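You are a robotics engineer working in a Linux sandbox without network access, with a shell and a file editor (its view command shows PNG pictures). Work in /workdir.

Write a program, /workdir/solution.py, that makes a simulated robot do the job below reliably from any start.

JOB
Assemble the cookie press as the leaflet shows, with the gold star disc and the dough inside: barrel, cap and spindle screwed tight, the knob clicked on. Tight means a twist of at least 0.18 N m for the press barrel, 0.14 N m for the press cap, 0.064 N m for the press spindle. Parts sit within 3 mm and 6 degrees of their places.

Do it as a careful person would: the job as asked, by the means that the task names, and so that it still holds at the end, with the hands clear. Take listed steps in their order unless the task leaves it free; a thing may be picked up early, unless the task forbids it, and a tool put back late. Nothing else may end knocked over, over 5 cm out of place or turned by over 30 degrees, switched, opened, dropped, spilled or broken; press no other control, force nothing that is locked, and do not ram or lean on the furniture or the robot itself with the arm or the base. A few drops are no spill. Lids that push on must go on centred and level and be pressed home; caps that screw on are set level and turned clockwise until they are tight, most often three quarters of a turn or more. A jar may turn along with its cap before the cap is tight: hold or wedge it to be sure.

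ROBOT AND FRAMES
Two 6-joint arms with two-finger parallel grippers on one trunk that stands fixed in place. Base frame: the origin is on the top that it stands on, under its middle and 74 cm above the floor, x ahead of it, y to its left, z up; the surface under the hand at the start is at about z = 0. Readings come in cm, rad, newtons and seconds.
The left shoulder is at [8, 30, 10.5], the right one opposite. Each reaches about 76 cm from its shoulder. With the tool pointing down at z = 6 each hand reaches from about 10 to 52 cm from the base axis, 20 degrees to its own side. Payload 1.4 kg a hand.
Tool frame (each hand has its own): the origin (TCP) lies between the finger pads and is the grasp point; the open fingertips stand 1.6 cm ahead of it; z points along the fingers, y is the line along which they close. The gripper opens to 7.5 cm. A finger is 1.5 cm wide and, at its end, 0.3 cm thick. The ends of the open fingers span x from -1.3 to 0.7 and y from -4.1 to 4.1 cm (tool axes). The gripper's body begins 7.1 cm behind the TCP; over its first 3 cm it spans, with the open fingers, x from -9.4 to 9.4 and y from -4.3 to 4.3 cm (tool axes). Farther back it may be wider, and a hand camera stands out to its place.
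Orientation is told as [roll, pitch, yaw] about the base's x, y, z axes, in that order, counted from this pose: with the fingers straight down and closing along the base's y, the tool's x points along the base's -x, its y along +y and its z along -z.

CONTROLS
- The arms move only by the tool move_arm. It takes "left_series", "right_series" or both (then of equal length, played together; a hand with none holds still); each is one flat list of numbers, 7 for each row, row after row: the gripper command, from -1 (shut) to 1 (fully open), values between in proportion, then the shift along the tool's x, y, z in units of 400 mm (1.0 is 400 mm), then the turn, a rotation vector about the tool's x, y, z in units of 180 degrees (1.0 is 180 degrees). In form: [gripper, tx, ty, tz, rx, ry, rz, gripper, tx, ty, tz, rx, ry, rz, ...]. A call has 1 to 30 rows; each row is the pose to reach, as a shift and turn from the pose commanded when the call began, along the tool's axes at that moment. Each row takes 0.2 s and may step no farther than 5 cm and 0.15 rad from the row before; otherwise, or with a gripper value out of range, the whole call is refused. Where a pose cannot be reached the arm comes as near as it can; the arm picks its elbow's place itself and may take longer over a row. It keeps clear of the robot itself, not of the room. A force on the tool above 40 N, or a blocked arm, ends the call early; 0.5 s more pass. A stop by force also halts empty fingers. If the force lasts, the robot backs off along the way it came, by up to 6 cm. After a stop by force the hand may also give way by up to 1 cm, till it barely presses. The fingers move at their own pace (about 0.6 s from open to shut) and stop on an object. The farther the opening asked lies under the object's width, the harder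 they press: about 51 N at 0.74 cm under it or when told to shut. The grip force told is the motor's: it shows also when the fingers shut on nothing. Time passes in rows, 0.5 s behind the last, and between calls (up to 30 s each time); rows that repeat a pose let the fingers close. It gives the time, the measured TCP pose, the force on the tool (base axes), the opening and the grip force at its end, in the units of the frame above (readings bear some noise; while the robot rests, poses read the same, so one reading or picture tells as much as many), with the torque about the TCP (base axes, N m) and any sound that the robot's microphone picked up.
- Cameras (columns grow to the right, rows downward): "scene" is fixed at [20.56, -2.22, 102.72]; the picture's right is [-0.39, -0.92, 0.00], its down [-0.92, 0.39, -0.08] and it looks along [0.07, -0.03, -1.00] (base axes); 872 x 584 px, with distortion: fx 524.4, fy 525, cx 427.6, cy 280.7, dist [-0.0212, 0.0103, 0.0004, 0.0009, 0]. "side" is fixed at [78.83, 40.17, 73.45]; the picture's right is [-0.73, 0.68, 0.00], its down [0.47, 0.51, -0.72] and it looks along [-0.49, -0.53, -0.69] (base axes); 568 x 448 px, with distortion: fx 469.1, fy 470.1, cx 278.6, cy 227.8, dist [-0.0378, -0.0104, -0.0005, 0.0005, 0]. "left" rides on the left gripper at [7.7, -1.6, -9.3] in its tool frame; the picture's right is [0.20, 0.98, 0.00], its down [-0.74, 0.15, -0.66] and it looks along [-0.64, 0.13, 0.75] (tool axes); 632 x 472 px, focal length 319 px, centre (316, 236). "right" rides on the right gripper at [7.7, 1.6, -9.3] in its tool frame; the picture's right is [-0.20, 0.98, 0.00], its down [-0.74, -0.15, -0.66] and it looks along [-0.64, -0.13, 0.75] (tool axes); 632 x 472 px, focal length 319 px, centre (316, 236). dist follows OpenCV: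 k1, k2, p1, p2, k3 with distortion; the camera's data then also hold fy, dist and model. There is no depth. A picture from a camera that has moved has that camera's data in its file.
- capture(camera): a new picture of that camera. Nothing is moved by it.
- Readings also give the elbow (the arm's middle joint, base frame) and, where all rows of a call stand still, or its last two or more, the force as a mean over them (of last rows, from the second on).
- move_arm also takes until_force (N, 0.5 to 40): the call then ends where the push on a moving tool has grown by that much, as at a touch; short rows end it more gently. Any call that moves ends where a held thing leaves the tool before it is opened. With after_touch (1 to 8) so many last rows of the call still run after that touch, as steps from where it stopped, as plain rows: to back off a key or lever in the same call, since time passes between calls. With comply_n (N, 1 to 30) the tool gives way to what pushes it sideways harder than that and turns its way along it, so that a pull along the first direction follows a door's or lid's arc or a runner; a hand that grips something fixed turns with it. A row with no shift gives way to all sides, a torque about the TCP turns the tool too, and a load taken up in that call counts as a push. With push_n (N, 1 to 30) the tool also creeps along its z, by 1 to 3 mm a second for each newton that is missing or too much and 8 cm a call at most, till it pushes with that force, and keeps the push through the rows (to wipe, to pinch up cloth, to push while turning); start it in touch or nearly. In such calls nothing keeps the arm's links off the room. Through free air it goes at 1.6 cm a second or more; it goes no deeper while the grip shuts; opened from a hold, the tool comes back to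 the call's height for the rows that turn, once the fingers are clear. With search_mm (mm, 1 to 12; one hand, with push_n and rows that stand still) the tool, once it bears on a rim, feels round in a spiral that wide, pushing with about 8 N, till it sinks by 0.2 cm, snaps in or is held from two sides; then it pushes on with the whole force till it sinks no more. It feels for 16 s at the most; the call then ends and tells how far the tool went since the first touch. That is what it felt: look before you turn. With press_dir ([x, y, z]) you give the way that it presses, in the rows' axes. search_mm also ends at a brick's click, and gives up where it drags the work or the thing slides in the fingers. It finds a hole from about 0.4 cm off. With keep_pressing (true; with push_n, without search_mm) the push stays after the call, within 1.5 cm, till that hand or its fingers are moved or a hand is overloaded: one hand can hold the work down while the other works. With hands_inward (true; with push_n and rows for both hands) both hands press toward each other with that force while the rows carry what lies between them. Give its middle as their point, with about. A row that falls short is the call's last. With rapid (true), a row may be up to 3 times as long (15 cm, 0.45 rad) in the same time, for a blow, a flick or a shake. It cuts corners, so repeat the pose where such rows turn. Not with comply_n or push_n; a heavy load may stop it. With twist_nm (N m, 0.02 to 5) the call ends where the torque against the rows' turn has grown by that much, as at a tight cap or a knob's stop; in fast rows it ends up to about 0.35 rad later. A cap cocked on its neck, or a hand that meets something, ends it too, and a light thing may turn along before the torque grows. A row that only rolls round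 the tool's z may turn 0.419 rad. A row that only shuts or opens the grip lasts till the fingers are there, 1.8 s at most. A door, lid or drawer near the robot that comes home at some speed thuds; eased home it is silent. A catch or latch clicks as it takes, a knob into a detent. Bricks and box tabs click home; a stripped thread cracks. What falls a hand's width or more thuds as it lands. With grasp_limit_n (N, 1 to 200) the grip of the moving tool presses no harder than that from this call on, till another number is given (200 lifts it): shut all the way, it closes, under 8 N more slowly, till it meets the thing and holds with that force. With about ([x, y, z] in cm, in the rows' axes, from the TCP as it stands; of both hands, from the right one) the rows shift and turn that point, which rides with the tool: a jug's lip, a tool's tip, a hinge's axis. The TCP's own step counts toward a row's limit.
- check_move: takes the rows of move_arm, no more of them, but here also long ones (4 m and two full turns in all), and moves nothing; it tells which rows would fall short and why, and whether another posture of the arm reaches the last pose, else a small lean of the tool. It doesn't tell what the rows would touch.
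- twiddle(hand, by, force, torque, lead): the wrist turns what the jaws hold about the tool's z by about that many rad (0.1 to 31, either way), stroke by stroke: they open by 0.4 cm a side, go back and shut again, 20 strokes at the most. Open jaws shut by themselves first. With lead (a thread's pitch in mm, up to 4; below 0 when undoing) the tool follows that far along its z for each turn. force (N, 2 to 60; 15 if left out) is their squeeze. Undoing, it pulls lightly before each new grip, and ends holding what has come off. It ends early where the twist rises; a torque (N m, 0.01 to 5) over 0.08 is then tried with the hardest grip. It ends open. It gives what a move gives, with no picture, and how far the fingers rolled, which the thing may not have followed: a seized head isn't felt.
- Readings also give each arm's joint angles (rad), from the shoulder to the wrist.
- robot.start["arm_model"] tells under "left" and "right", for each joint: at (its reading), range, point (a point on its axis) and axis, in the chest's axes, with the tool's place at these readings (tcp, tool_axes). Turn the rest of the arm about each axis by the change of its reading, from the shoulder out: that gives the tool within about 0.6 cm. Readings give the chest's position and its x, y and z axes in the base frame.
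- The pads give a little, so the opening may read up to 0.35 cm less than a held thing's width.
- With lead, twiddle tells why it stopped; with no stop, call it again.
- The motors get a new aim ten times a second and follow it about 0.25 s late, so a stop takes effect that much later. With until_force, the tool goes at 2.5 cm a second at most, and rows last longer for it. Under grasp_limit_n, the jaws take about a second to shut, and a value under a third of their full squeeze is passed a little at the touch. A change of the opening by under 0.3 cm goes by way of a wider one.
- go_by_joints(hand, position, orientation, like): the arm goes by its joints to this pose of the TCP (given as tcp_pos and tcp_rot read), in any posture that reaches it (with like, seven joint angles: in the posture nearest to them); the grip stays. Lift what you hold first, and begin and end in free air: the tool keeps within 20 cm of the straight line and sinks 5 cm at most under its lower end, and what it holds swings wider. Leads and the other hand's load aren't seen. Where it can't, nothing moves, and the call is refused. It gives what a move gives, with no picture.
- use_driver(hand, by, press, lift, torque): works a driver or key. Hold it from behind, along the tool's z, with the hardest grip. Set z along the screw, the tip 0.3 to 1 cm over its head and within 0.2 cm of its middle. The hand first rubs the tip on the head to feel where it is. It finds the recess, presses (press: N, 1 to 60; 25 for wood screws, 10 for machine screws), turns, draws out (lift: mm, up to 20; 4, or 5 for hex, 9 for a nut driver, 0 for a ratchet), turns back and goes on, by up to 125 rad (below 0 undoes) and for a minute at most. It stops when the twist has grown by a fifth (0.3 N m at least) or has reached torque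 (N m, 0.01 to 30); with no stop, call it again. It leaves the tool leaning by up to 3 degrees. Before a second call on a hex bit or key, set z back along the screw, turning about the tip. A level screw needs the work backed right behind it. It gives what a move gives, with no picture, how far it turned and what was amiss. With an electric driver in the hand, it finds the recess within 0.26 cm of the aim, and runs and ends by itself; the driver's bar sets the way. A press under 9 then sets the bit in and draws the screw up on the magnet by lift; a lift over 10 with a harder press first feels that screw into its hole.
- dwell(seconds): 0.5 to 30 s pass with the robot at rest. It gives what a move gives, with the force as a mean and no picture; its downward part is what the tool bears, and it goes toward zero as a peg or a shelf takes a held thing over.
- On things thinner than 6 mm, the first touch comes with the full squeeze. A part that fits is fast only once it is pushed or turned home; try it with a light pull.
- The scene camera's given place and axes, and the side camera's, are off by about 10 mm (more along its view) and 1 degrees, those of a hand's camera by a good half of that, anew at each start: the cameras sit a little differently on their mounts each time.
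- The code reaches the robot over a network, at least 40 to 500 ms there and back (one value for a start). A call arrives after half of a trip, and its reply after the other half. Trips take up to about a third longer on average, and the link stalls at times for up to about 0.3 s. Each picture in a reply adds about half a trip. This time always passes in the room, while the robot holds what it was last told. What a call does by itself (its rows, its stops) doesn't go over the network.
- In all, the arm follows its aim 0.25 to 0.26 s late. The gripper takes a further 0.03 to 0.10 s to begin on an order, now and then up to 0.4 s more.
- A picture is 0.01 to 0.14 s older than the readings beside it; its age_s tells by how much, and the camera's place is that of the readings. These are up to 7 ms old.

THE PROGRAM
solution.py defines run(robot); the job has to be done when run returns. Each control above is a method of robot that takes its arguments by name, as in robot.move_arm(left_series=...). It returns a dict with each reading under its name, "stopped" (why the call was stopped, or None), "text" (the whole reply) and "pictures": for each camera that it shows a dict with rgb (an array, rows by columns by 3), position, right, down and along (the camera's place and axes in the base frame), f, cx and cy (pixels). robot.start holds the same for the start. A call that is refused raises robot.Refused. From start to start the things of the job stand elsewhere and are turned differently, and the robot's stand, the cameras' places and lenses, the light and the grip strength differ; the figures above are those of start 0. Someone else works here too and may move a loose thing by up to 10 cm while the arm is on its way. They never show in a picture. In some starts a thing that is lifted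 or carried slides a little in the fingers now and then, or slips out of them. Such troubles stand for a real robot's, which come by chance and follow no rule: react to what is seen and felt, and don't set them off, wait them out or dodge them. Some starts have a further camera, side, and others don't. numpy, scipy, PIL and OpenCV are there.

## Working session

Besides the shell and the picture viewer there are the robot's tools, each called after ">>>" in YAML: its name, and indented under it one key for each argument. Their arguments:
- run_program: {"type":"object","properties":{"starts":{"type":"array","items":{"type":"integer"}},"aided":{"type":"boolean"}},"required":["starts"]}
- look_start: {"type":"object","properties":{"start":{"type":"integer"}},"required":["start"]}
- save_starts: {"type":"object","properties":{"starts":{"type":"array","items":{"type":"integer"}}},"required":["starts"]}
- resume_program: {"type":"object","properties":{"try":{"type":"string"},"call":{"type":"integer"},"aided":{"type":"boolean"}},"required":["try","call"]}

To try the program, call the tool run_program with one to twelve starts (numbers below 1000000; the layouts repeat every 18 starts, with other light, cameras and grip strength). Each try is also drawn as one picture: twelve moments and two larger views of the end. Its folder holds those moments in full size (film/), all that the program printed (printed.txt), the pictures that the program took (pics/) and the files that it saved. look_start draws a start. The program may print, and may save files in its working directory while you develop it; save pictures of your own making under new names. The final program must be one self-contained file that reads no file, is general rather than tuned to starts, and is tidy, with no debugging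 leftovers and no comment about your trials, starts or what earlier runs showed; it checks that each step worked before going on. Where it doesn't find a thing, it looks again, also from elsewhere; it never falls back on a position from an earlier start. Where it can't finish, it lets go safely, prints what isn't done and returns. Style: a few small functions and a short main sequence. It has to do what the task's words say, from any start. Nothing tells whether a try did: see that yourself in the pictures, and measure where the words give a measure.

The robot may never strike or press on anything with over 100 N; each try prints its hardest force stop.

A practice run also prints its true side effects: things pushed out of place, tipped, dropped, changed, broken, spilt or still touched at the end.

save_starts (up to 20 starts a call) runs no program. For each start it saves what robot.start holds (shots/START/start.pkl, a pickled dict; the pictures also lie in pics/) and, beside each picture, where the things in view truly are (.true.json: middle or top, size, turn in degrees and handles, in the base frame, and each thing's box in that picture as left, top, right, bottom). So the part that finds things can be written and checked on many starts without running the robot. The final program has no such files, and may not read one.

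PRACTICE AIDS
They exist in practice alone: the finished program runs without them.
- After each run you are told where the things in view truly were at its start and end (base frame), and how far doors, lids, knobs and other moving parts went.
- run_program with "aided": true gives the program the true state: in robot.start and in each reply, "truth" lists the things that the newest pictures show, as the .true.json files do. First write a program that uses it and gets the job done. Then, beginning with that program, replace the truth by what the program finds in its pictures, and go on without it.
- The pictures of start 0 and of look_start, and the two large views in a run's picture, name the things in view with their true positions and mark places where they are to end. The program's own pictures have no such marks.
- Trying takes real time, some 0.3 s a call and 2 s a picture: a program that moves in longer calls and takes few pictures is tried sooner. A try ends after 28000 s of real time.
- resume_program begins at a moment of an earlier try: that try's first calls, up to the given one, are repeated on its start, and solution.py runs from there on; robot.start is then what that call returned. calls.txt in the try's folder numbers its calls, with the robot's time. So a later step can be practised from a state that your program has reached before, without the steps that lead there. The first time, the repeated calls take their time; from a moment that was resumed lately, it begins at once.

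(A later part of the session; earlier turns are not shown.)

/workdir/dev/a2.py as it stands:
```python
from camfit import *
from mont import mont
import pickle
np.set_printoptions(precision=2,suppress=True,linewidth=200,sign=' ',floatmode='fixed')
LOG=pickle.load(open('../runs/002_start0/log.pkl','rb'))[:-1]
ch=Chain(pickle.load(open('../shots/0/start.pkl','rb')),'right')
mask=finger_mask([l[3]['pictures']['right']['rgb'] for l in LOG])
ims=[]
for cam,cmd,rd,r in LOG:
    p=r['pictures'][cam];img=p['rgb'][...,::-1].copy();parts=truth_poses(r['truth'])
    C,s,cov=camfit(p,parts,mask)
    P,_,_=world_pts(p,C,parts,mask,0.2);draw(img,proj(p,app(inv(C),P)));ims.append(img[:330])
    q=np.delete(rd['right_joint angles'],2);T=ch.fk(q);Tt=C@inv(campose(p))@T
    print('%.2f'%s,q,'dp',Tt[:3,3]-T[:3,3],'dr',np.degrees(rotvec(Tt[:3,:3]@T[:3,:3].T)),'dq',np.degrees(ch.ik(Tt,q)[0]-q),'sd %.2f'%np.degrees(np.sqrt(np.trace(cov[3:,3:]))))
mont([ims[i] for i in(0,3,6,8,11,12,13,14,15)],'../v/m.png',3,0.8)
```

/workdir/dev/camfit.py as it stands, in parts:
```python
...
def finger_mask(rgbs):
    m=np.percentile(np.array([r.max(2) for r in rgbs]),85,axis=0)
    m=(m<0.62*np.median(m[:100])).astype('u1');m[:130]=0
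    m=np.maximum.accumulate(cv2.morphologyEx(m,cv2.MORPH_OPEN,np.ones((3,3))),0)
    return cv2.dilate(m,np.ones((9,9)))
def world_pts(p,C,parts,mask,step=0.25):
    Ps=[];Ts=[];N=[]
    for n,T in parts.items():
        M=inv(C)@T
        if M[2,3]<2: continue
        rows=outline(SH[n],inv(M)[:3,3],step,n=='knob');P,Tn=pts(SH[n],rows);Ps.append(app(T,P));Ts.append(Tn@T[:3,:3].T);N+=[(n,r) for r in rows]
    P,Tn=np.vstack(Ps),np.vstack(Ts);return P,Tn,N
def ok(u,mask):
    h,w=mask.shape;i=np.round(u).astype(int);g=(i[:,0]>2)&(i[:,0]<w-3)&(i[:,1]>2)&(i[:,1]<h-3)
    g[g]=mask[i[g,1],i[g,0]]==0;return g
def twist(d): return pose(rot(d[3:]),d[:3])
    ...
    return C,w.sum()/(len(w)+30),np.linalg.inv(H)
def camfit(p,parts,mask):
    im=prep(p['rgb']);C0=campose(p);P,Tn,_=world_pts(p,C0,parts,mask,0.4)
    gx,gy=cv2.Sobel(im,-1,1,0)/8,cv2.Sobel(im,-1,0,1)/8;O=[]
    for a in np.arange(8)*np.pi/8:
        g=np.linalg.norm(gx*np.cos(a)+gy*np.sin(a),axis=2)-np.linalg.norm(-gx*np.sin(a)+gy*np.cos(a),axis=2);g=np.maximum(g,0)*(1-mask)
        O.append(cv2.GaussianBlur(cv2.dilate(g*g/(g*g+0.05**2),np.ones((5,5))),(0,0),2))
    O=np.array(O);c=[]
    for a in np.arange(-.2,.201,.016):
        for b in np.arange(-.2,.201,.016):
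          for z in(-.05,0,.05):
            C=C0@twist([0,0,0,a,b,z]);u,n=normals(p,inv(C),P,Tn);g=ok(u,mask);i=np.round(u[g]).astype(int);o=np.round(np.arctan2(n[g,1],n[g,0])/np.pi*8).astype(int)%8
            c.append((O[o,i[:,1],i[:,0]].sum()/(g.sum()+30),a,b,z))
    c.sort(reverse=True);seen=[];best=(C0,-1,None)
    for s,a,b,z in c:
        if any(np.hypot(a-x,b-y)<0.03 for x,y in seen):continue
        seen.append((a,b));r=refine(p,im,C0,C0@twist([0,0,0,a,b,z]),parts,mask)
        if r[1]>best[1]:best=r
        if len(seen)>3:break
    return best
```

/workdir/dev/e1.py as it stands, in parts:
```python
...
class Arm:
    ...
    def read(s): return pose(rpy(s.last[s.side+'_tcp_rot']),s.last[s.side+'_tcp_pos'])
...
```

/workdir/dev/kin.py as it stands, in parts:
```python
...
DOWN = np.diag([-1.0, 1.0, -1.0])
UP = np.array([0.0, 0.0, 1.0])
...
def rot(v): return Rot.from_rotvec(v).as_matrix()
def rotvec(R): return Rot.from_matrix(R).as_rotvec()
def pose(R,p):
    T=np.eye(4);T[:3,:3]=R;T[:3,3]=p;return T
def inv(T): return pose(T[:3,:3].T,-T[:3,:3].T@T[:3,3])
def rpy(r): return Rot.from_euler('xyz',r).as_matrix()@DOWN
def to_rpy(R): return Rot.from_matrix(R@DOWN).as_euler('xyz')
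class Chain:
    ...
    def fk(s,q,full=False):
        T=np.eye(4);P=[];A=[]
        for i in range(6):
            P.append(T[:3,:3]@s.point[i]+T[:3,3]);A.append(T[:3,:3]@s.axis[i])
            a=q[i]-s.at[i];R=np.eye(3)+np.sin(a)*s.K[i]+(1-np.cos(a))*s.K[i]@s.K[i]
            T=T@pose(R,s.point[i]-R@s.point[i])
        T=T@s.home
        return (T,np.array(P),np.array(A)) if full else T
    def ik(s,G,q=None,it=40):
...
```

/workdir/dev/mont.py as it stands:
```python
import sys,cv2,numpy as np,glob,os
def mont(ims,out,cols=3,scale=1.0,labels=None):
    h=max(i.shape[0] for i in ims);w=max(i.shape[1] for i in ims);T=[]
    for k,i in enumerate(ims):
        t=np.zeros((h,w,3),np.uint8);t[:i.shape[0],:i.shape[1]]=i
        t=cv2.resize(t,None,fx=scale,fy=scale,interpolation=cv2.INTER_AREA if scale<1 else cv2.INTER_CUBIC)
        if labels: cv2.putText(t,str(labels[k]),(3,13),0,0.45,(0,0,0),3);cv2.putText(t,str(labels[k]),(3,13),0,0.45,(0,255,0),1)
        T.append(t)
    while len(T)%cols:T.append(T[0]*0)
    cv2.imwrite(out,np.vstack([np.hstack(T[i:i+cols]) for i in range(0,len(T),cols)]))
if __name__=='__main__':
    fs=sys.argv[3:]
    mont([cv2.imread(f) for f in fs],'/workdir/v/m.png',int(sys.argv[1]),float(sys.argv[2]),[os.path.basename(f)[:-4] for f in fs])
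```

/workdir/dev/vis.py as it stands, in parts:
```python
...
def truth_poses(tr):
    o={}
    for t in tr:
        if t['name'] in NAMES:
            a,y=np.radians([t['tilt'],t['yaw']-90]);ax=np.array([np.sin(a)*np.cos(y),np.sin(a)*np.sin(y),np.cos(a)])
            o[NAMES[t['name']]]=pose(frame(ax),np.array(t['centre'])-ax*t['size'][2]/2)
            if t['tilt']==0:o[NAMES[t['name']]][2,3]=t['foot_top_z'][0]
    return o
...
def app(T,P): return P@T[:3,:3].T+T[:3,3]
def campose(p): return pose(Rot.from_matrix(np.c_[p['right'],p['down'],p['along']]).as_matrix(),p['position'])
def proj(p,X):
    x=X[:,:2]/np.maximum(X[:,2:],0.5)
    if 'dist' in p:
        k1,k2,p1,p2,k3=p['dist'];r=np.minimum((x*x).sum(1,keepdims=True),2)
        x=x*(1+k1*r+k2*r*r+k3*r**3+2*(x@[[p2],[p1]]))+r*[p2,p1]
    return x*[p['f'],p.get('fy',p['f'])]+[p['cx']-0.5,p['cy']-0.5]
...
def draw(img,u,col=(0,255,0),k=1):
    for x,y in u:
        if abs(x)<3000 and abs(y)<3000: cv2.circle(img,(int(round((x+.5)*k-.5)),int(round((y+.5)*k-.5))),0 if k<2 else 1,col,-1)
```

View /workdir/v/m.png

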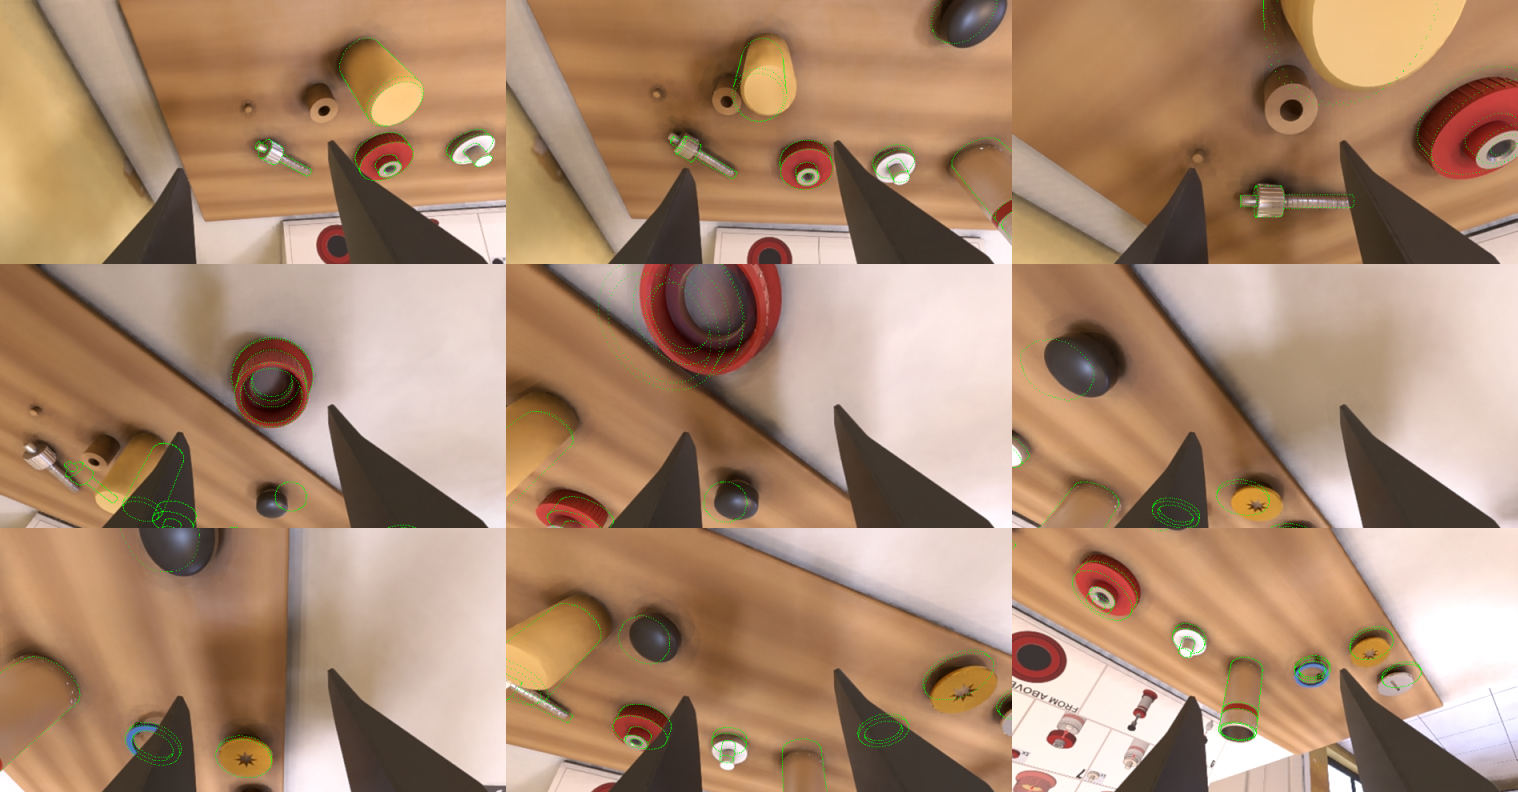

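```bash
cd /workdir/dev; sed -i 's/def camfit(p,parts,mask):/def camfit(p,parts,mask,C0,span=.06):/; s/;C0=campose(p);/;/; s/np.arange(-.2,.201,.016)/np.arange(-span,span+.001,.015)/g; s/for z in(-.05,0,.05)/for z in np.arange(-span,span+.001,.03)/' camfit.py
python3 - <<'EOF'
s=open('a2.py').read()
s=s.replace("C,s,cov=camfit(p,parts,mask)","q=np.delete(rd['right_joint angles'],2);T=ch.fk(q);C0=ch.fk(q+np.radians([-0.3,4.6,-4.6,4.5,-0.85,-6.6]))@inv(T)@campose(p)\n    C,s,cov=camfit(p,parts,mask,C0)")
open('a2.py','w').write(s)
EOF
python3 a2.py
```

```text
0.47 [ 0.06  0.07  1.55  1.32  1.57  0.06] dp [ 0.16 -0.33 -0.24] dr [-0.50  4.53  6.42] dq [-0.12  4.56 -4.43  4.46 -0.75 -6.50] sd 0.11
0.44 [ 0.47  0.30  1.04  1.29  1.59  0.07] dp [ 0.55 -0.69 -0.57] dr [-5.10  3.72  5.55] dq [ -0.53   7.20 -10.38   8.63  -0.09  -6.74] sd 0.20
0.19 [ 0.47  0.74  0.35  1.41  1.65  0.15] dp [-0.23 -0.98 -3.12] dr [-4.54  6.40  5.15] dq [-1.20  4.57 -2.80  5.28 -2.46 -5.99] sd 1.88
0.49 [ 0.35  0.36  1.25  1.48  1.61  0.24] dp [ 0.61 -0.64  0.13] dr [-1.00  3.35  6.70] dq [-0.64  4.69 -6.41  4.98 -0.39 -7.33] sd 0.09
0.51 [ 0.33  0.46  1.27  1.41  1.58  0.22] dp [ 0.39 -0.65  0.00] dr [-0.88  4.23  6.59] dq [-0.46  5.17 -6.93  6.00 -0.27 -7.06] sd 0.09
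0.38 [ 0.16  0.48  1.23  1.48  1.57  0.06] dp [ 0.47 -0.34  0.05] dr [ 0.54  4.29  6.53] dq [-0.16  5.63 -7.69  6.23 -0.68 -6.76] sd 0.11
0.47 [ 0.10  0.39  1.58  1.09  1.57  0.59] dp [-0.14 -0.30 -0.22] dr [ 0.32  4.47  6.67] dq [-0.23  4.59 -5.54  5.46 -1.05 -6.86] sd 0.08
0.40 [ 0.16  0.23  1.51  1.33  1.57  0.07] dp [ 0.37 -0.41 -0.18] dr [-0.64  4.70  6.27] dq [-0.14  5.29 -5.73  5.23 -0.36 -6.40] sd 0.12
0.31 [ 0.88 -0.13  1.91  1.29  1.63  0.08] dp [ 0.67 -0.78  0.58] dr [-5.27  3.69  5.29] dq [-1.05  5.19 -5.01  5.82  0.49 -6.35] sd 0.11
0.27 [ 0.98 -0.18  2.25  1.02  1.64  0.18] dp [ 0.87 -0.92  0.36] dr [-6.56  3.46  4.39] dq [-1.62  6.28 -4.91  5.55  0.90 -6.02] sd 0.14
0.33 [ 0.94  0.16  2.05  1.35  1.58  0.15] dp [ 1.08 -0.66  0.66] dr [-2.38  3.20  2.39] dq [-2.22  3.23 -3.20  3.72  1.00 -4.64] sd 0.25
0.33 [ 0.97  0.20  1.80  1.09  1.64  0.17] dp [ 0.88 -0.72 -0.35] dr [-4.90  2.36  4.50] dq [-0.97  4.70 -4.18  4.45  0.79 -5.49] sd 0.08
0.37 [ 1.18  0.59  1.19  1.29  1.65  0.09] dp [ 1.81 -1.41 -0.63] dr [-4.56  1.54  6.02] dq [-2.25  3.26 -3.08  3.96  0.20 -8.30] sd 0.14
0.42 [ 1.10  0.64  1.11  1.32  1.65 -0.50] dp [ 1.37 -0.93 -0.34] dr [-5.26  1.96  6.16] dq [-1.42  4.71 -6.22  6.43  0.52 -7.63] sd 0.20
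0.41 [ 0.82  0.45  1.25  1.37  1.64  0.41] dp [ 0.94 -1.29 -0.31] dr [-3.73  3.42  6.56] dq [-1.64  4.59 -5.49  5.40 -0.20 -8.22] sd 0.08
0.49 [ 0.89  0.24  1.15  1.40  1.65 -0.02] dp [ 1.36 -1.02 -0.47] dr [-5.97  2.73  5.87] dq [-2.05  6.48 -8.16  7.45 -0.66 -8.10] sd 0.18
0.46 [ 0.66 -0.47  1.79  1.44  1.56 -0.24] dp [ 0.88 -0.79 -0.53] dr [-4.55  2.55  6.39] dq [-2.59  3.89 -1.39  2.43 -1.00 -9.17] sd 0.08
0.48 [ 0.41 -0.15  1.92  1.45  1.26 -0.52] dp [ 0.92 -0.30  0.14] dr [-0.56  2.23  6.37] dq [-0.32  4.86 -3.93  3.49  0.39 -7.01] sd 0.09
0.36 [ 1.00 -0.28  2.05  1.35  2.04  0.11] dp [ 1.07 -1.24  0.61] dr [-5.94  5.22  5.10] dq [ -4.01   3.14  -2.55   2.75  -0.87 -10.17] sd 0.11
0.47 [ 0.90 -0.40  2.10  1.37  1.66 -1.20] dp [ 1.02 -0.38 -0.37] dr [-4.29  2.94  6.49] dq [-2.57  3.87 -1.32  1.86  0.22 -9.10] sd 0.10
```

View /workdir/v/m.png

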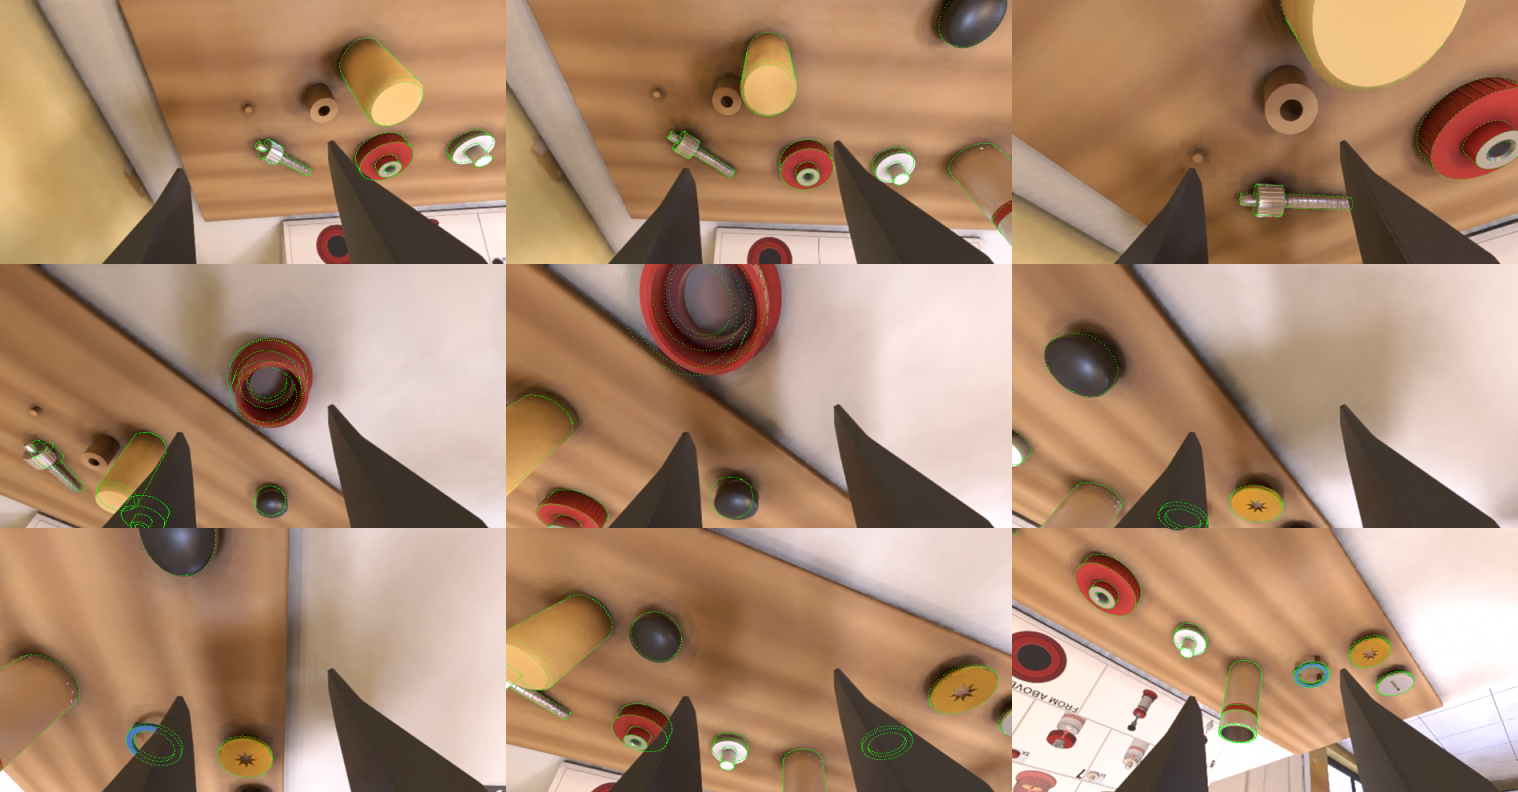

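```bash
cd /workdir/dev; python3 -c "
import pickle
L=pickle.load(open('../runs/002_start0/log.pkl','rb'))
print([ (k,v) for k,v in L[2][2].items() if not k.startswith(('left_','right_','chest','truth','text'))])
"
cat > e2.py <<'EOF'
import pickle,time
LOG=[]
def run(robot):
    rng=np.random.default_rng(1)
    th=[t for t in robot.start['truth'] if t['size'][0]<10]
    ch={s:Chain(robot.start,s) for s in('left','right')}
    def go(s,G):
        return robot.go_by_joints(hand=s,position=G[:3,3].tolist(),orientation=to_rpy(G[:3,:3]).tolist())
    def park(s): return go(s,pose(rpy([0,-0.3,0]),[24,30 if s=='left' else -29,21]))
    for s in ch:
        go(s,pose(rpy([0,-0.3,0]),[39,29.5 if s=='left' else -29.5,20]));r=park(s)
    LOG.append(('scene',None,r,robot.capture(camera='scene')))
    for s in ch:
        b=ch[s].point[0];n=0
        while n<24:
            c=np.array(th[rng.integers(len(th))]['centre'])
            yaw=np.arctan2(c[1]-b[1],c[0]-b[0])
            R=rot(yaw*UP)@rot([rng.uniform(-.5,.5),rng.uniform(-.6,.15),0])@rot(rng.uniform(-1.3,1.3)*UP)@DOWN
            p=c-R[:,2]*rng.uniform(8,22)+rng.normal(0,2,3)+R[:,0]*rng.uniform(0,7)
            G=pose(R,p)
            if p[2]<15.5 or p[1]<-27 or (p-20*R[:,2])[1]<-30 or p[0]<15 or ch[s].ik(G)[1]<0.03:continue
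            try:r=go(s,G)
            except robot.Refused as e:print(e);continue
            n+=1
            LOG.append((s,G,r,robot.capture(camera=s)))
        park(s)
    pickle.dump((robot.start,LOG),open('log.pkl','wb'))
EOF
cat kin.py e2.py > ../solution.py
```

```text
[('stopped', None), ('clock', 7.6), ('right hand out of reach, approached as far as the arm can', 'row 3 (row 3: joint 4 at its end (1 is at the shoulder); short by 1.4 cm and 0.017 rad)'), ("right joints allow a turn about the tool's z of", [1.92, -2.269])]
```

>>> run_program:
  starts: [14,12,17]
  aided: true

```text
start 14: the program ran to its end; ended at 87 s after 104 calls; force stops 0; side effects: none; picture: runs/003_start14/film.png
truly, at the start (base frame, cm): press foot ring middle [34.3, -6.3, 2.9], turned -158.0 degrees; star disc middle [30.5, 13.2, 2.8], turned -90.0 degrees; sealing ring middle [38.5, 11.7, 2.8], turned -90.0 degrees; dough roll middle [37.0, 2.4, 5.2], turned -167.0 degrees; press piston middle [22.6, -30.9, 1.6], turned 127.0 degrees; press barrel middle [21.2, -1.2, 5.5], turned -59.0 degrees; press cap middle [30.8, -21.3, 2.7], turned -38.0 degrees; press spindle middle [20.7, 6.8, 4.3], turned -152.0 degrees; press knob middle [44.6, -5.0, 2.6], turned -81.0 degrees; slit disc middle [30.5, 21.2, 2.8], turned -90.0 degrees; cookie press board middle [43.0, -1.8, 2.1], turned -90.0 degrees; leaflet middle [71.3, -2.4, 13.3], turned -90.0 degrees
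truly, at the end (base frame, cm): press foot ring middle [34.3, -6.3, 2.9], turned -158.0 degrees; star disc middle [30.5, 13.2, 2.8], turned -90.0 degrees; sealing ring middle [38.5, 11.7, 2.8], turned -90.0 degrees; dough roll middle [37.0, 2.4, 5.2], turned -167.0 degrees; press piston middle [22.6, -30.9, 1.6], turned 127.0 degrees; press barrel middle [21.2, -1.2, 5.5], turned -59.0 degrees; press cap middle [30.8, -21.3, 2.7], turned -38.0 degrees; press spindle middle [20.7, 6.8, 4.3], turned -152.0 degrees; press knob middle [44.6, -5.0, 2.6], turned -81.0 degrees; slit disc middle [30.5, 21.2, 2.8], turned -90.0 degrees; cookie press board middle [43.0, -1.8, 2.1], turned -90.0 degrees
it found no way there; nothing moved

start 12: the program ran to its end; ended at 75 s after 103 calls; force stops 0; side effects: none; picture: runs/003_start12/film.png
truly, at the start (base frame, cm): press foot ring middle [31.5, -12.6, 2.9], turned -97.0 degrees; star disc middle [30.5, 13.2, 2.8], turned -90.0 degrees; sealing ring middle [38.5, 11.7, 2.8], turned -90.0 degrees; dough roll middle [28.5, 4.0, 5.2], turned -5.0 degrees; press piston middle [37.4, 4.6, 2.8], turned -34.0 degrees; press barrel middle [46.9, 21.9, 6.7], turned 60.0 degrees; press cap middle [44.8, -9.9, 2.7], turned -81.0 degrees; press spindle middle [26.4, -37.0, 1.8], turned 109.0 degrees; press knob middle [21.9, -19.8, 1.4], turned -119.0 degrees; slit disc middle [30.5, 21.2, 2.8], turned -90.0 degrees; cookie press board middle [43.0, -1.8, 2.1], turned -90.0 degrees; leaflet middle [71.2, -4.7, 13.3], turned -93.0 degrees
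truly, at the end (base frame, cm): press foot ring middle [31.5, -12.6, 2.9], turned -97.0 degrees; star disc middle [30.5, 13.2, 2.8], turned -90.0 degrees; sealing ring middle [38.5, 11.7, 2.8], turned -90.0 degrees; dough roll middle [28.5, 4.0, 5.2], turned -5.0 degrees; press piston middle [37.4, 4.6, 2.8], turned -34.0 degrees; press barrel middle [46.9, 21.9, 6.7], turned 60.0 degrees; press cap middle [44.8, -9.9, 2.7], turned -81.0 degrees; press spindle middle [26.4, -37.0, 1.8], turned 109.0 degrees; press knob middle [21.9, -19.8, 1.4], turned -119.0 degrees; slit disc middle [30.5, 21.2, 2.8], turned -90.0 degrees; cookie press board middle [43.0, -1.8, 2.1], turned -90.0 degrees

start 17: the program ran to its end; ended at 100 s after 103 calls; force stops 0; side effects: none; picture: runs/003_start17/film.png
truly, at the start (base frame, cm): press foot ring middle [38.5, -11.2, 2.9], turned 90.0 degrees; star disc middle [30.5, 13.2, 2.8], turned -90.0 degrees; sealing ring middle [38.5, 11.7, 2.8], turned -90.0 degrees; dough roll middle [20.6, 4.8, 1.8], turned -89.0 degrees; press piston middle [30.2, -13.7, 2.8], turned -78.0 degrees; press barrel middle [47.1, 7.1, 6.7], turned -148.0 degrees; press cap middle [33.4, -37.0, 2.7], turned 68.0 degrees; press spindle middle [22.0, -4.4, 4.3], turned -37.0 degrees; press knob middle [42.6, -19.5, 2.6], turned -93.0 degrees; slit disc middle [30.5, 21.2, 2.8], turned -90.0 degrees; cookie press board middle [43.0, -1.8, 2.1], turned -90.0 degrees; leaflet middle [71.0, -2.8, 13.3], turned -90.0 degrees
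truly, at the end (base frame, cm): press foot ring middle [38.5, -11.2, 2.9], turned 90.0 degrees; star disc middle [30.5, 13.2, 2.8], turned -90.0 degrees; sealing ring middle [38.5, 11.7, 2.8], turned -90.0 degrees; dough roll middle [20.6, 4.8, 1.8], turned -89.0 degrees; press piston middle [30.2, -13.7, 2.8], turned -78.0 degrees; press barrel middle [47.1, 7.1, 6.7], turned -148.0 degrees; press cap middle [33.4, -37.0, 2.7], turned 68.0 degrees; press spindle middle [22.0, -4.4, 4.3], turned -37.0 degrees; press knob middle [42.6, -19.5, 2.6], turned -93.0 degrees; slit disc middle [30.5, 21.2, 2.8], turned -90.0 degrees; cookie press board middle [43.0, -1.8, 2.1], turned -90.0 degrees
```

```bash
ls -la /workdir/runs/*/log.pkl; df -h /workdir
```

```text
-rw-r--r-- 1 agent agent 19543869 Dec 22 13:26 /workdir/runs/002_start0/log.pkl
-rw-r--r-- 1 agent agent 48848401 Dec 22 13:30 /workdir/runs/003_start12/log.pkl
-rw-r--r-- 1 agent agent 48845332 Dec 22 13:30 /workdir/runs/003_start14/log.pkl
-rw-r--r-- 1 agent agent 48847680 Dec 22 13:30 /workdir/runs/003_start17/log.pkl
Filesystem      Size  Used Avail Use% Mounted on
/dev/vda        252G  1.7G   80G   3% /
```

```bash
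cd /workdir/dev; cat > a3.py <<'EOF'
from camfit import *
import pickle,sys
np.set_printoptions(precision=2,suppress=True,linewidth=200,sign=' ',floatmode='fixed')
side=sys.argv[1]
for run in sys.argv[2:]:
    st,LOG=pickle.load(open(f'../runs/{run}/log.pkl','rb'));ch=Chain(st,side)
    L=[l for l in LOG if l[0]==side]
    mask=finger_mask([l[3]['pictures'][side]['rgb'] for l in L])
    def one(l,dq,span):
        cam,cmd,rd,r=l;p=r['pictures'][cam];parts=truth_poses(r['truth'])
        q=np.delete(rd[side+'_joint angles'],2);T=pose(rpy(rd[side+'_tcp_rot']),rd[side+'_tcp_pos']);C0=ch.fk(q+dq)@inv(ch.fk(q))@campose(p)
        if not parts:return 0,q,T,campose(p),C0,np.eye(6),dq
        C,s,cov=camfit(p,parts,mask,C0,span);Tt=C@inv(campose(p))@ch.fk(q)
        return s,q,T,campose(p),C,cov,ch.ik(Tt,q)[0]-q
    o=sorted([one(l,np.zeros(6),.15) for l in L[:8]],key=lambda x:-x[0]);dq=np.median([x[-1] for x in o[:3]],0)
    o=[one(l,dq,.045) for l in L]
    pickle.dump((o,mask),open(f'../runs/{run}/fit_{side}.pkl','wb'))
    d=np.degrees([x[-1] for x in o if x[0]>.3]);print(run,side,len(d),np.median(d,0),d.std(0),np.array([x[0] for x in o]))
EOF
export OMP_NUM_THREADS=1; (python3 a3.py left 003_start12 003_start14 003_start17 & python3 a3.py right 003_start12 003_start14 003_start17; wait)
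```

```text
003_start12 left 19 [ 2.24  0.25 -2.18  1.83  1.34  1.93] [ 2.39  1.24  1.28  1.07  1.10  2.40] [ 0.49  0.51  0.43  0.42  0.51  0.49  0.43  0.50  0.47  0.43  0.21  0.27  0.48  0.48  0.18  0.45  0.51  0.36  0.17  0.36  0.50  0.48  0.16  0.51]
003_start14 left 23 [ 1.83 -1.14 -1.48  0.25 -1.53  1.33] [ 2.01  1.30  1.60  1.45  0.76  2.10] [ 0.51  0.50  0.46  0.16  0.54  0.51  0.49  0.38  0.46  0.46  0.47  0.45  0.51  0.32  0.55  0.53  0.47  0.52  0.51  0.41  0.48  0.49  0.50  0.50]
003_start17 left 24 [-2.00  1.56  0.66  1.56 -1.04  1.95] [ 1.30  1.69  2.76  1.75  0.85  1.39] [ 0.54  0.52  0.50  0.49  0.46  0.49  0.48  0.44  0.49  0.53  0.47  0.51  0.51  0.55  0.50  0.54  0.48  0.57  0.45  0.54  0.48  0.44  0.47  0.47]
003_start12 right 24 [-1.39  0.90 -1.96  2.28 -1.50  4.73] [ 1.14  0.85  1.71  0.97  0.44  1.07] [ 0.55  0.51  0.61  0.51  0.49  0.55  0.53  0.52  0.50  0.50  0.50  0.51  0.52  0.41  0.50  0.48  0.52  0.44  0.56  0.50  0.44  0.53  0.51  0.53]
003_start14 right 20 [-4.21  3.17 -1.01  3.34  0.44 -6.41] [ 1.45  1.39  1.48  1.78  0.90  1.77] [ 0.57  0.52  0.45  0.53  0.54  0.18  0.33  0.49  0.39  0.43  0.49  0.54  0.31  0.46  0.25  0.50  0.43  0.21  0.47  0.45  0.45  0.32  0.49  0.26]
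003_start17 right 24 [-1.87  0.64  0.87 -0.40 -3.00 -0.64] [ 0.84  0.90  1.57  0.99  0.67  0.87] [ 0.49  0.45  0.46  0.47  0.46  0.46  0.46  0.46  0.47  0.43  0.43  0.50  0.49  0.50  0.48  0.49  0.49  0.48  0.51  0.47  0.48  0.52  0.50  0.51]
```

```bash
cd /workdir/dev; cat > a4.py <<'EOF'
from camfit import *
import pickle,sys
from scipy.optimize import least_squares
np.set_printoptions(precision=2,suppress=True,linewidth=220,sign=' ',floatmode='fixed')
def grav(ch,q):
    T,P,A=ch.fk(q,True)
    cs=[(P[1]+P[2])/2,(P[2]+P[3])/2,P[3],(P[5]*2+T[:3,3])/3];ms=[1.2,0.9,0.5,1.0];last=[1,2,2,5]
    return np.array([sum(m*np.cross(c-P[i],[0,0,-.098])@A[i] for c,m,l in zip(cs,ms,last) if l>=i) for i in range(6)])
for side in('left','right'):
  for run in('003_start12','003_start14','003_start17'):
    st=pickle.load(open(f'../shots/{run[9:]}/start.pkl','rb'));ch=Chain(st,side)
    o,_=pickle.load(open(f'../runs/{run}/fit_{side}.pkl','rb'))
    sg=[np.sign(x[1]-y[1]) for x,y in zip(o,[o[0]]+o[:-1])]
    k=[i for i,x in enumerate(o) if x[0]>.42];o=[o[i] for i in k];sg=[sg[i] for i in k]
    G=[grav(ch,x[1]) for x in o];M=inv(o[0][2])@o[0][3]
    print(side,run,len(o),'fk err',np.abs([ch.fk(x[1])[:3,3]-x[2][:3,3] for x in o]).max(0))
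    W=[np.linalg.cholesky(np.linalg.inv(x[5]*9+np.diag([.03]*3+[.001]*3)**2)).T for x in o]
    blocks={'dq':.07,'mount':np.array([.5]*3+[.02]*3),'sag':.02,'gain':.05,'base':np.array([1]*3+[.03]*3),'back':.02,'sin':.05,'cos':.05}
    for use in(['dq','mount'],['dq','mount','base'],['dq','mount','sag'],['dq','mount','gain'],['dq','mount','back'],['dq','mount','sag','gain','back'],['dq','mount','sag','base','back']):
        def errs(x):
            d={b:np.zeros(6) for b in blocks};d.update({b:x[i*6:i*6+6]*blocks[b] for i,b in enumerate(use)});E=[]
            for a,g,s in zip(o,G,sg):
                q=a[1];C=twist(d['base'])@ch.fk(q+d['dq']+d['sag']*g+d['gain']*(q-ch.at)+d['back']*s)@inv(ch.fk(q))@a[3]@twist(d['mount'])
                D=inv(a[4])@C;E.append(np.r_[D[:3,3],rotvec(D[:3,:3])])
            return np.array(E),d
        f=lambda x:np.r_[np.concatenate([w@e for w,e in zip(W,errs(x)[0])]),x]
        r=least_squares(f,np.zeros(6*len(use)),loss='soft_l1',f_scale=2,max_nfev=15);E,d=errs(r.x)
        print('  ',use,'%.0f'%r.cost,np.median(np.abs(E),0)*[10,10,10,57,57,57])
        if len(use)>4 and run.endswith('17'):print('      ',*[(b,d[b]*57.3 if np.ndim(blocks[b])==0 else d[b]*[1,1,1,57,57,57]) for b in use])
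EOF
python3 a4.py | sed 's/array//g'
```

```text
left 003_start12 16 fk err [ 0.04  0.03  0.06]
   ['dq', 'mount'] 135 [ 1.37  2.26  1.10  0.18  0.16  0.16]
   ['dq', 'mount', 'base'] 70 [ 0.79  0.48  0.61  0.14  0.11  0.16]
   ['dq', 'mount', 'sag'] 115 [ 1.49  2.36  0.99  0.37  0.14  0.14]
   ['dq', 'mount', 'gain'] 114 [ 1.40  2.46  1.09  0.36  0.15  0.15]
   ['dq', 'mount', 'back'] 115 [ 1.46  2.43  0.86  0.25  0.13  0.14]
   ['dq', 'mount', 'sag', 'gain', 'back'] 101 [ 1.29  2.41  1.06  0.36  0.16  0.17]
   ['dq', 'mount', 'sag', 'base', 'back'] 24 [ 0.38  0.61  0.42  0.08  0.07  0.10]
left 003_start14 20 fk err [ 0.06  0.05  0.05]
   ['dq', 'mount'] 380 [ 2.19  1.71  1.73  0.31  0.24  0.25]
   ['dq', 'mount', 'base'] 88 [ 0.63  0.63  0.41  0.11  0.14  0.15]
   ['dq', 'mount', 'sag'] 282 [ 1.36  1.61  1.04  0.31  0.23  0.28]
   ['dq', 'mount', 'gain'] 291 [ 1.31  1.45  1.04  0.36  0.26  0.28]
   ['dq', 'mount', 'back'] 351 [ 2.11  1.32  1.69  0.24  0.23  0.27]
   ['dq', 'mount', 'sag', 'gain', 'back'] 263 [ 1.40  1.43  0.98  0.33  0.22  0.33]
   ['dq', 'mount', 'sag', 'base', 'back'] 54 [ 0.52  0.65  0.43  0.11  0.09  0.14]
left 003_start17 24 fk err [ 0.05  0.06  0.04]
   ['dq', 'mount'] 660 [ 2.46  3.16  1.54  0.49  0.33  0.17]
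   ['dq', 'mount', 'base'] 178 [ 0.72  1.33  0.75  0.34  0.16  0.10]
   ['dq', 'mount', 'sag'] 631 [ 2.26  3.15  1.73  0.52  0.33  0.17]
   ['dq', 'mount', 'gain'] 632 [ 2.78  3.11  2.08  0.44  0.28  0.18]
   ['dq', 'mount', 'back'] 603 [ 2.00  3.19  1.96  0.47  0.30  0.20]
   ['dq', 'mount', 'sag', 'gain', 'back'] 552 [ 2.15  2.77  2.09  0.44  0.16  0.19]
       ('dq', ([-2.01,  5.72, -4.52,  3.47, -1.02,  1.99])) ('mount', ([-0.36, -0.54,  0.59,  0.21,  0.36,  0.13])) ('sag', ([ 0.00, -0.51,  0.68, -0.41,  1.73, -3.88])) ('gain', ([-0.08,  3.77,  0.01, -0.97,  0.43,  0.16])) ('back', ([-0.20,  0.09,  0.19,  0.01,  0.11, -0.21]))
   ['dq', 'mount', 'sag', 'base', 'back'] 127 [ 0.71  1.13  0.76  0.18  0.18  0.12]
       ('dq', ([-1.69, -0.04, -2.33,  4.28, -1.68,  3.48])) ('mount', ([-0.34, -0.35,  0.53,  0.17,  0.42,  0.27])) ('sag', ([-0.00,  0.06,  0.40, -0.16,  0.72, -2.24])) ('base', ([ 1.08,  0.45, -0.93,  0.19, -0.88, -1.03])) ('back', ([-0.07, -0.06, -0.03, -0.05, -0.07, -0.04]))
right 003_start12 23 fk err [ 0.06  0.04  0.07]
   ['dq', 'mount'] 409 [ 1.21  1.68  1.14  0.19  0.19  0.14]
   ['dq', 'mount', 'base'] 92 [ 1.00  0.57  0.33  0.11  0.13  0.09]
   ['dq', 'mount', 'sag'] 360 [ 1.45  1.71  1.36  0.10  0.20  0.09]
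   ['dq', 'mount', 'gain'] 355 [ 1.49  1.70  0.57  0.17  0.19  0.10]
   ['dq', 'mount', 'back'] 364 [ 1.55  1.66  0.95  0.16  0.15  0.10]
   ['dq', 'mount', 'sag', 'gain', 'back'] 311 [ 1.28  1.79  0.83  0.17  0.17  0.08]
   ['dq', 'mount', 'sag', 'base', 'back'] 64 [ 0.68  0.48  0.43  0.09  0.09  0.10]
right 003_start14 16 fk err [ 0.06  0.04  0.06]
   ['dq', 'mount'] 585 [ 2.46  3.12  1.76  0.76  0.23  0.24]
   ['dq', 'mount', 'base'] 108 [ 0.58  0.63  0.38  0.27  0.15  0.13]
   ['dq', 'mount', 'sag'] 527 [ 2.57  2.34  1.26  0.61  0.23  0.21]
   ['dq', 'mount', 'gain'] 489 [ 2.64  2.57  1.62  0.69  0.23  0.16]
   ['dq', 'mount', 'back'] 481 [ 2.11  2.92  1.18  0.63  0.29  0.19]
   ['dq', 'mount', 'sag', 'gain', 'back'] 432 [ 2.39  2.24  1.73  0.59  0.27  0.21]
   ['dq', 'mount', 'sag', 'base', 'back'] 50 [ 0.29  0.59  0.36  0.09  0.07  0.07]
right 003_start17 24 fk err [ 0.05  0.07  0.06]
   ['dq', 'mount'] 317 [ 1.48  1.21  0.45  0.23  0.29  0.11]
   ['dq', 'mount', 'base'] 109 [ 1.09  0.57  0.57  0.16  0.17  0.10]
   ['dq', 'mount', 'sag'] 270 [ 1.00  0.91  0.49  0.16  0.27  0.11]
   ['dq', 'mount', 'gain'] 266 [ 0.83  1.03  0.42  0.18  0.21  0.10]
   ['dq', 'mount', 'back'] 294 [ 1.20  1.16  0.51  0.16  0.26  0.19]
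   ['dq', 'mount', 'sag', 'gain', 'back'] 242 [ 0.62  1.05  0.58  0.17  0.17  0.13]
       ('dq', ([-1.72, -0.76,  2.40,  0.58, -3.04, -0.09])) ('mount', ([-0.07, -0.03,  0.79,  0.37, -0.29, -0.19])) ('sag', ([ 0.00,  0.09, -0.38,  0.58,  1.23, -1.27])) ('gain', ([ 0.24,  0.05,  0.01, -0.50,  0.19, -0.08])) ('back', ([-0.12, -0.12, -0.03,  0.06, -0.01, -0.04]))
   ['dq', 'mount', 'sag', 'base', 'back'] 57 [ 0.39  0.51  0.50  0.13  0.11  0.05]
       ('dq', ([-1.39, -0.10,  0.59,  0.70, -3.71,  0.46])) ('mount', ([-0.04, -0.07,  0.82,  0.23, -0.29, -0.06])) ('sag', ([-0.00,  0.06,  0.02,  0.38,  0.73, -0.92])) ('base', ([ 0.47, -0.54, -0.31, -0.34, -1.11,  0.28])) ('back', ([-0.12, -0.03,  0.00, -0.01, -0.10, -0.07]))
```

```bash
cd /workdir/dev; cat > a5.py <<'EOF'
from camfit import *
import pickle,sys
from mont import mont
np.set_printoptions(precision=2,suppress=True,linewidth=220)
V=[]
for run in('003_start12','003_start14','003_start17'):
    st,LOG=pickle.load(open(f'../runs/{run}/log.pkl','rb'))
    for side in('left','right'):
        o,mask=pickle.load(open(f'../runs/{run}/fit_{side}.pkl','rb'))
        for l,x in zip([l for l in LOG if l[0]==side],o):
            if x[0]>.44:V.append([l[3]['pictures'][side],truth_poses(l[3]['truth']),x[4],mask])
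def gallery(names,k=5,overlay=False):
  ims=[]
  for n in names:
    c=[]
    for p,parts,C,mask in V:
        if n not in parts:continue
        P,_,_=world_pts(p,C,{n:parts[n]},mask,0.15) if (inv(C)@parts[n])[2,3]>2 else (None,)*3
        if P is None:continue
        u=proj(p,app(inv(C),P))
        if ok(u,mask).mean()>.95:c.append((np.ptp(u,axis=0).max(),p,u))
    c.sort(key=lambda x:-x[0])
    for s,p,u in c[:k]:
        m=(u.max(0)+u.min(0))/2;z=256/(s*1.2);A=np.array([[z,0,128-m[0]*z],[0,z,128-m[1]*z]])
        im=cv2.warpAffine(p['rgb'][...,::-1],A,(256,256),flags=cv2.INTER_CUBIC)
        if overlay:draw(im,u*z+A[:,2])
        ims.append(im)
  mont(ims,'../v/m.png',k)
if __name__=='__main__':
    gallery(['foot','piston','knob','seal','barrel','spindle'],6)
EOF
python3 a5.py
```

```text
(no output)
```

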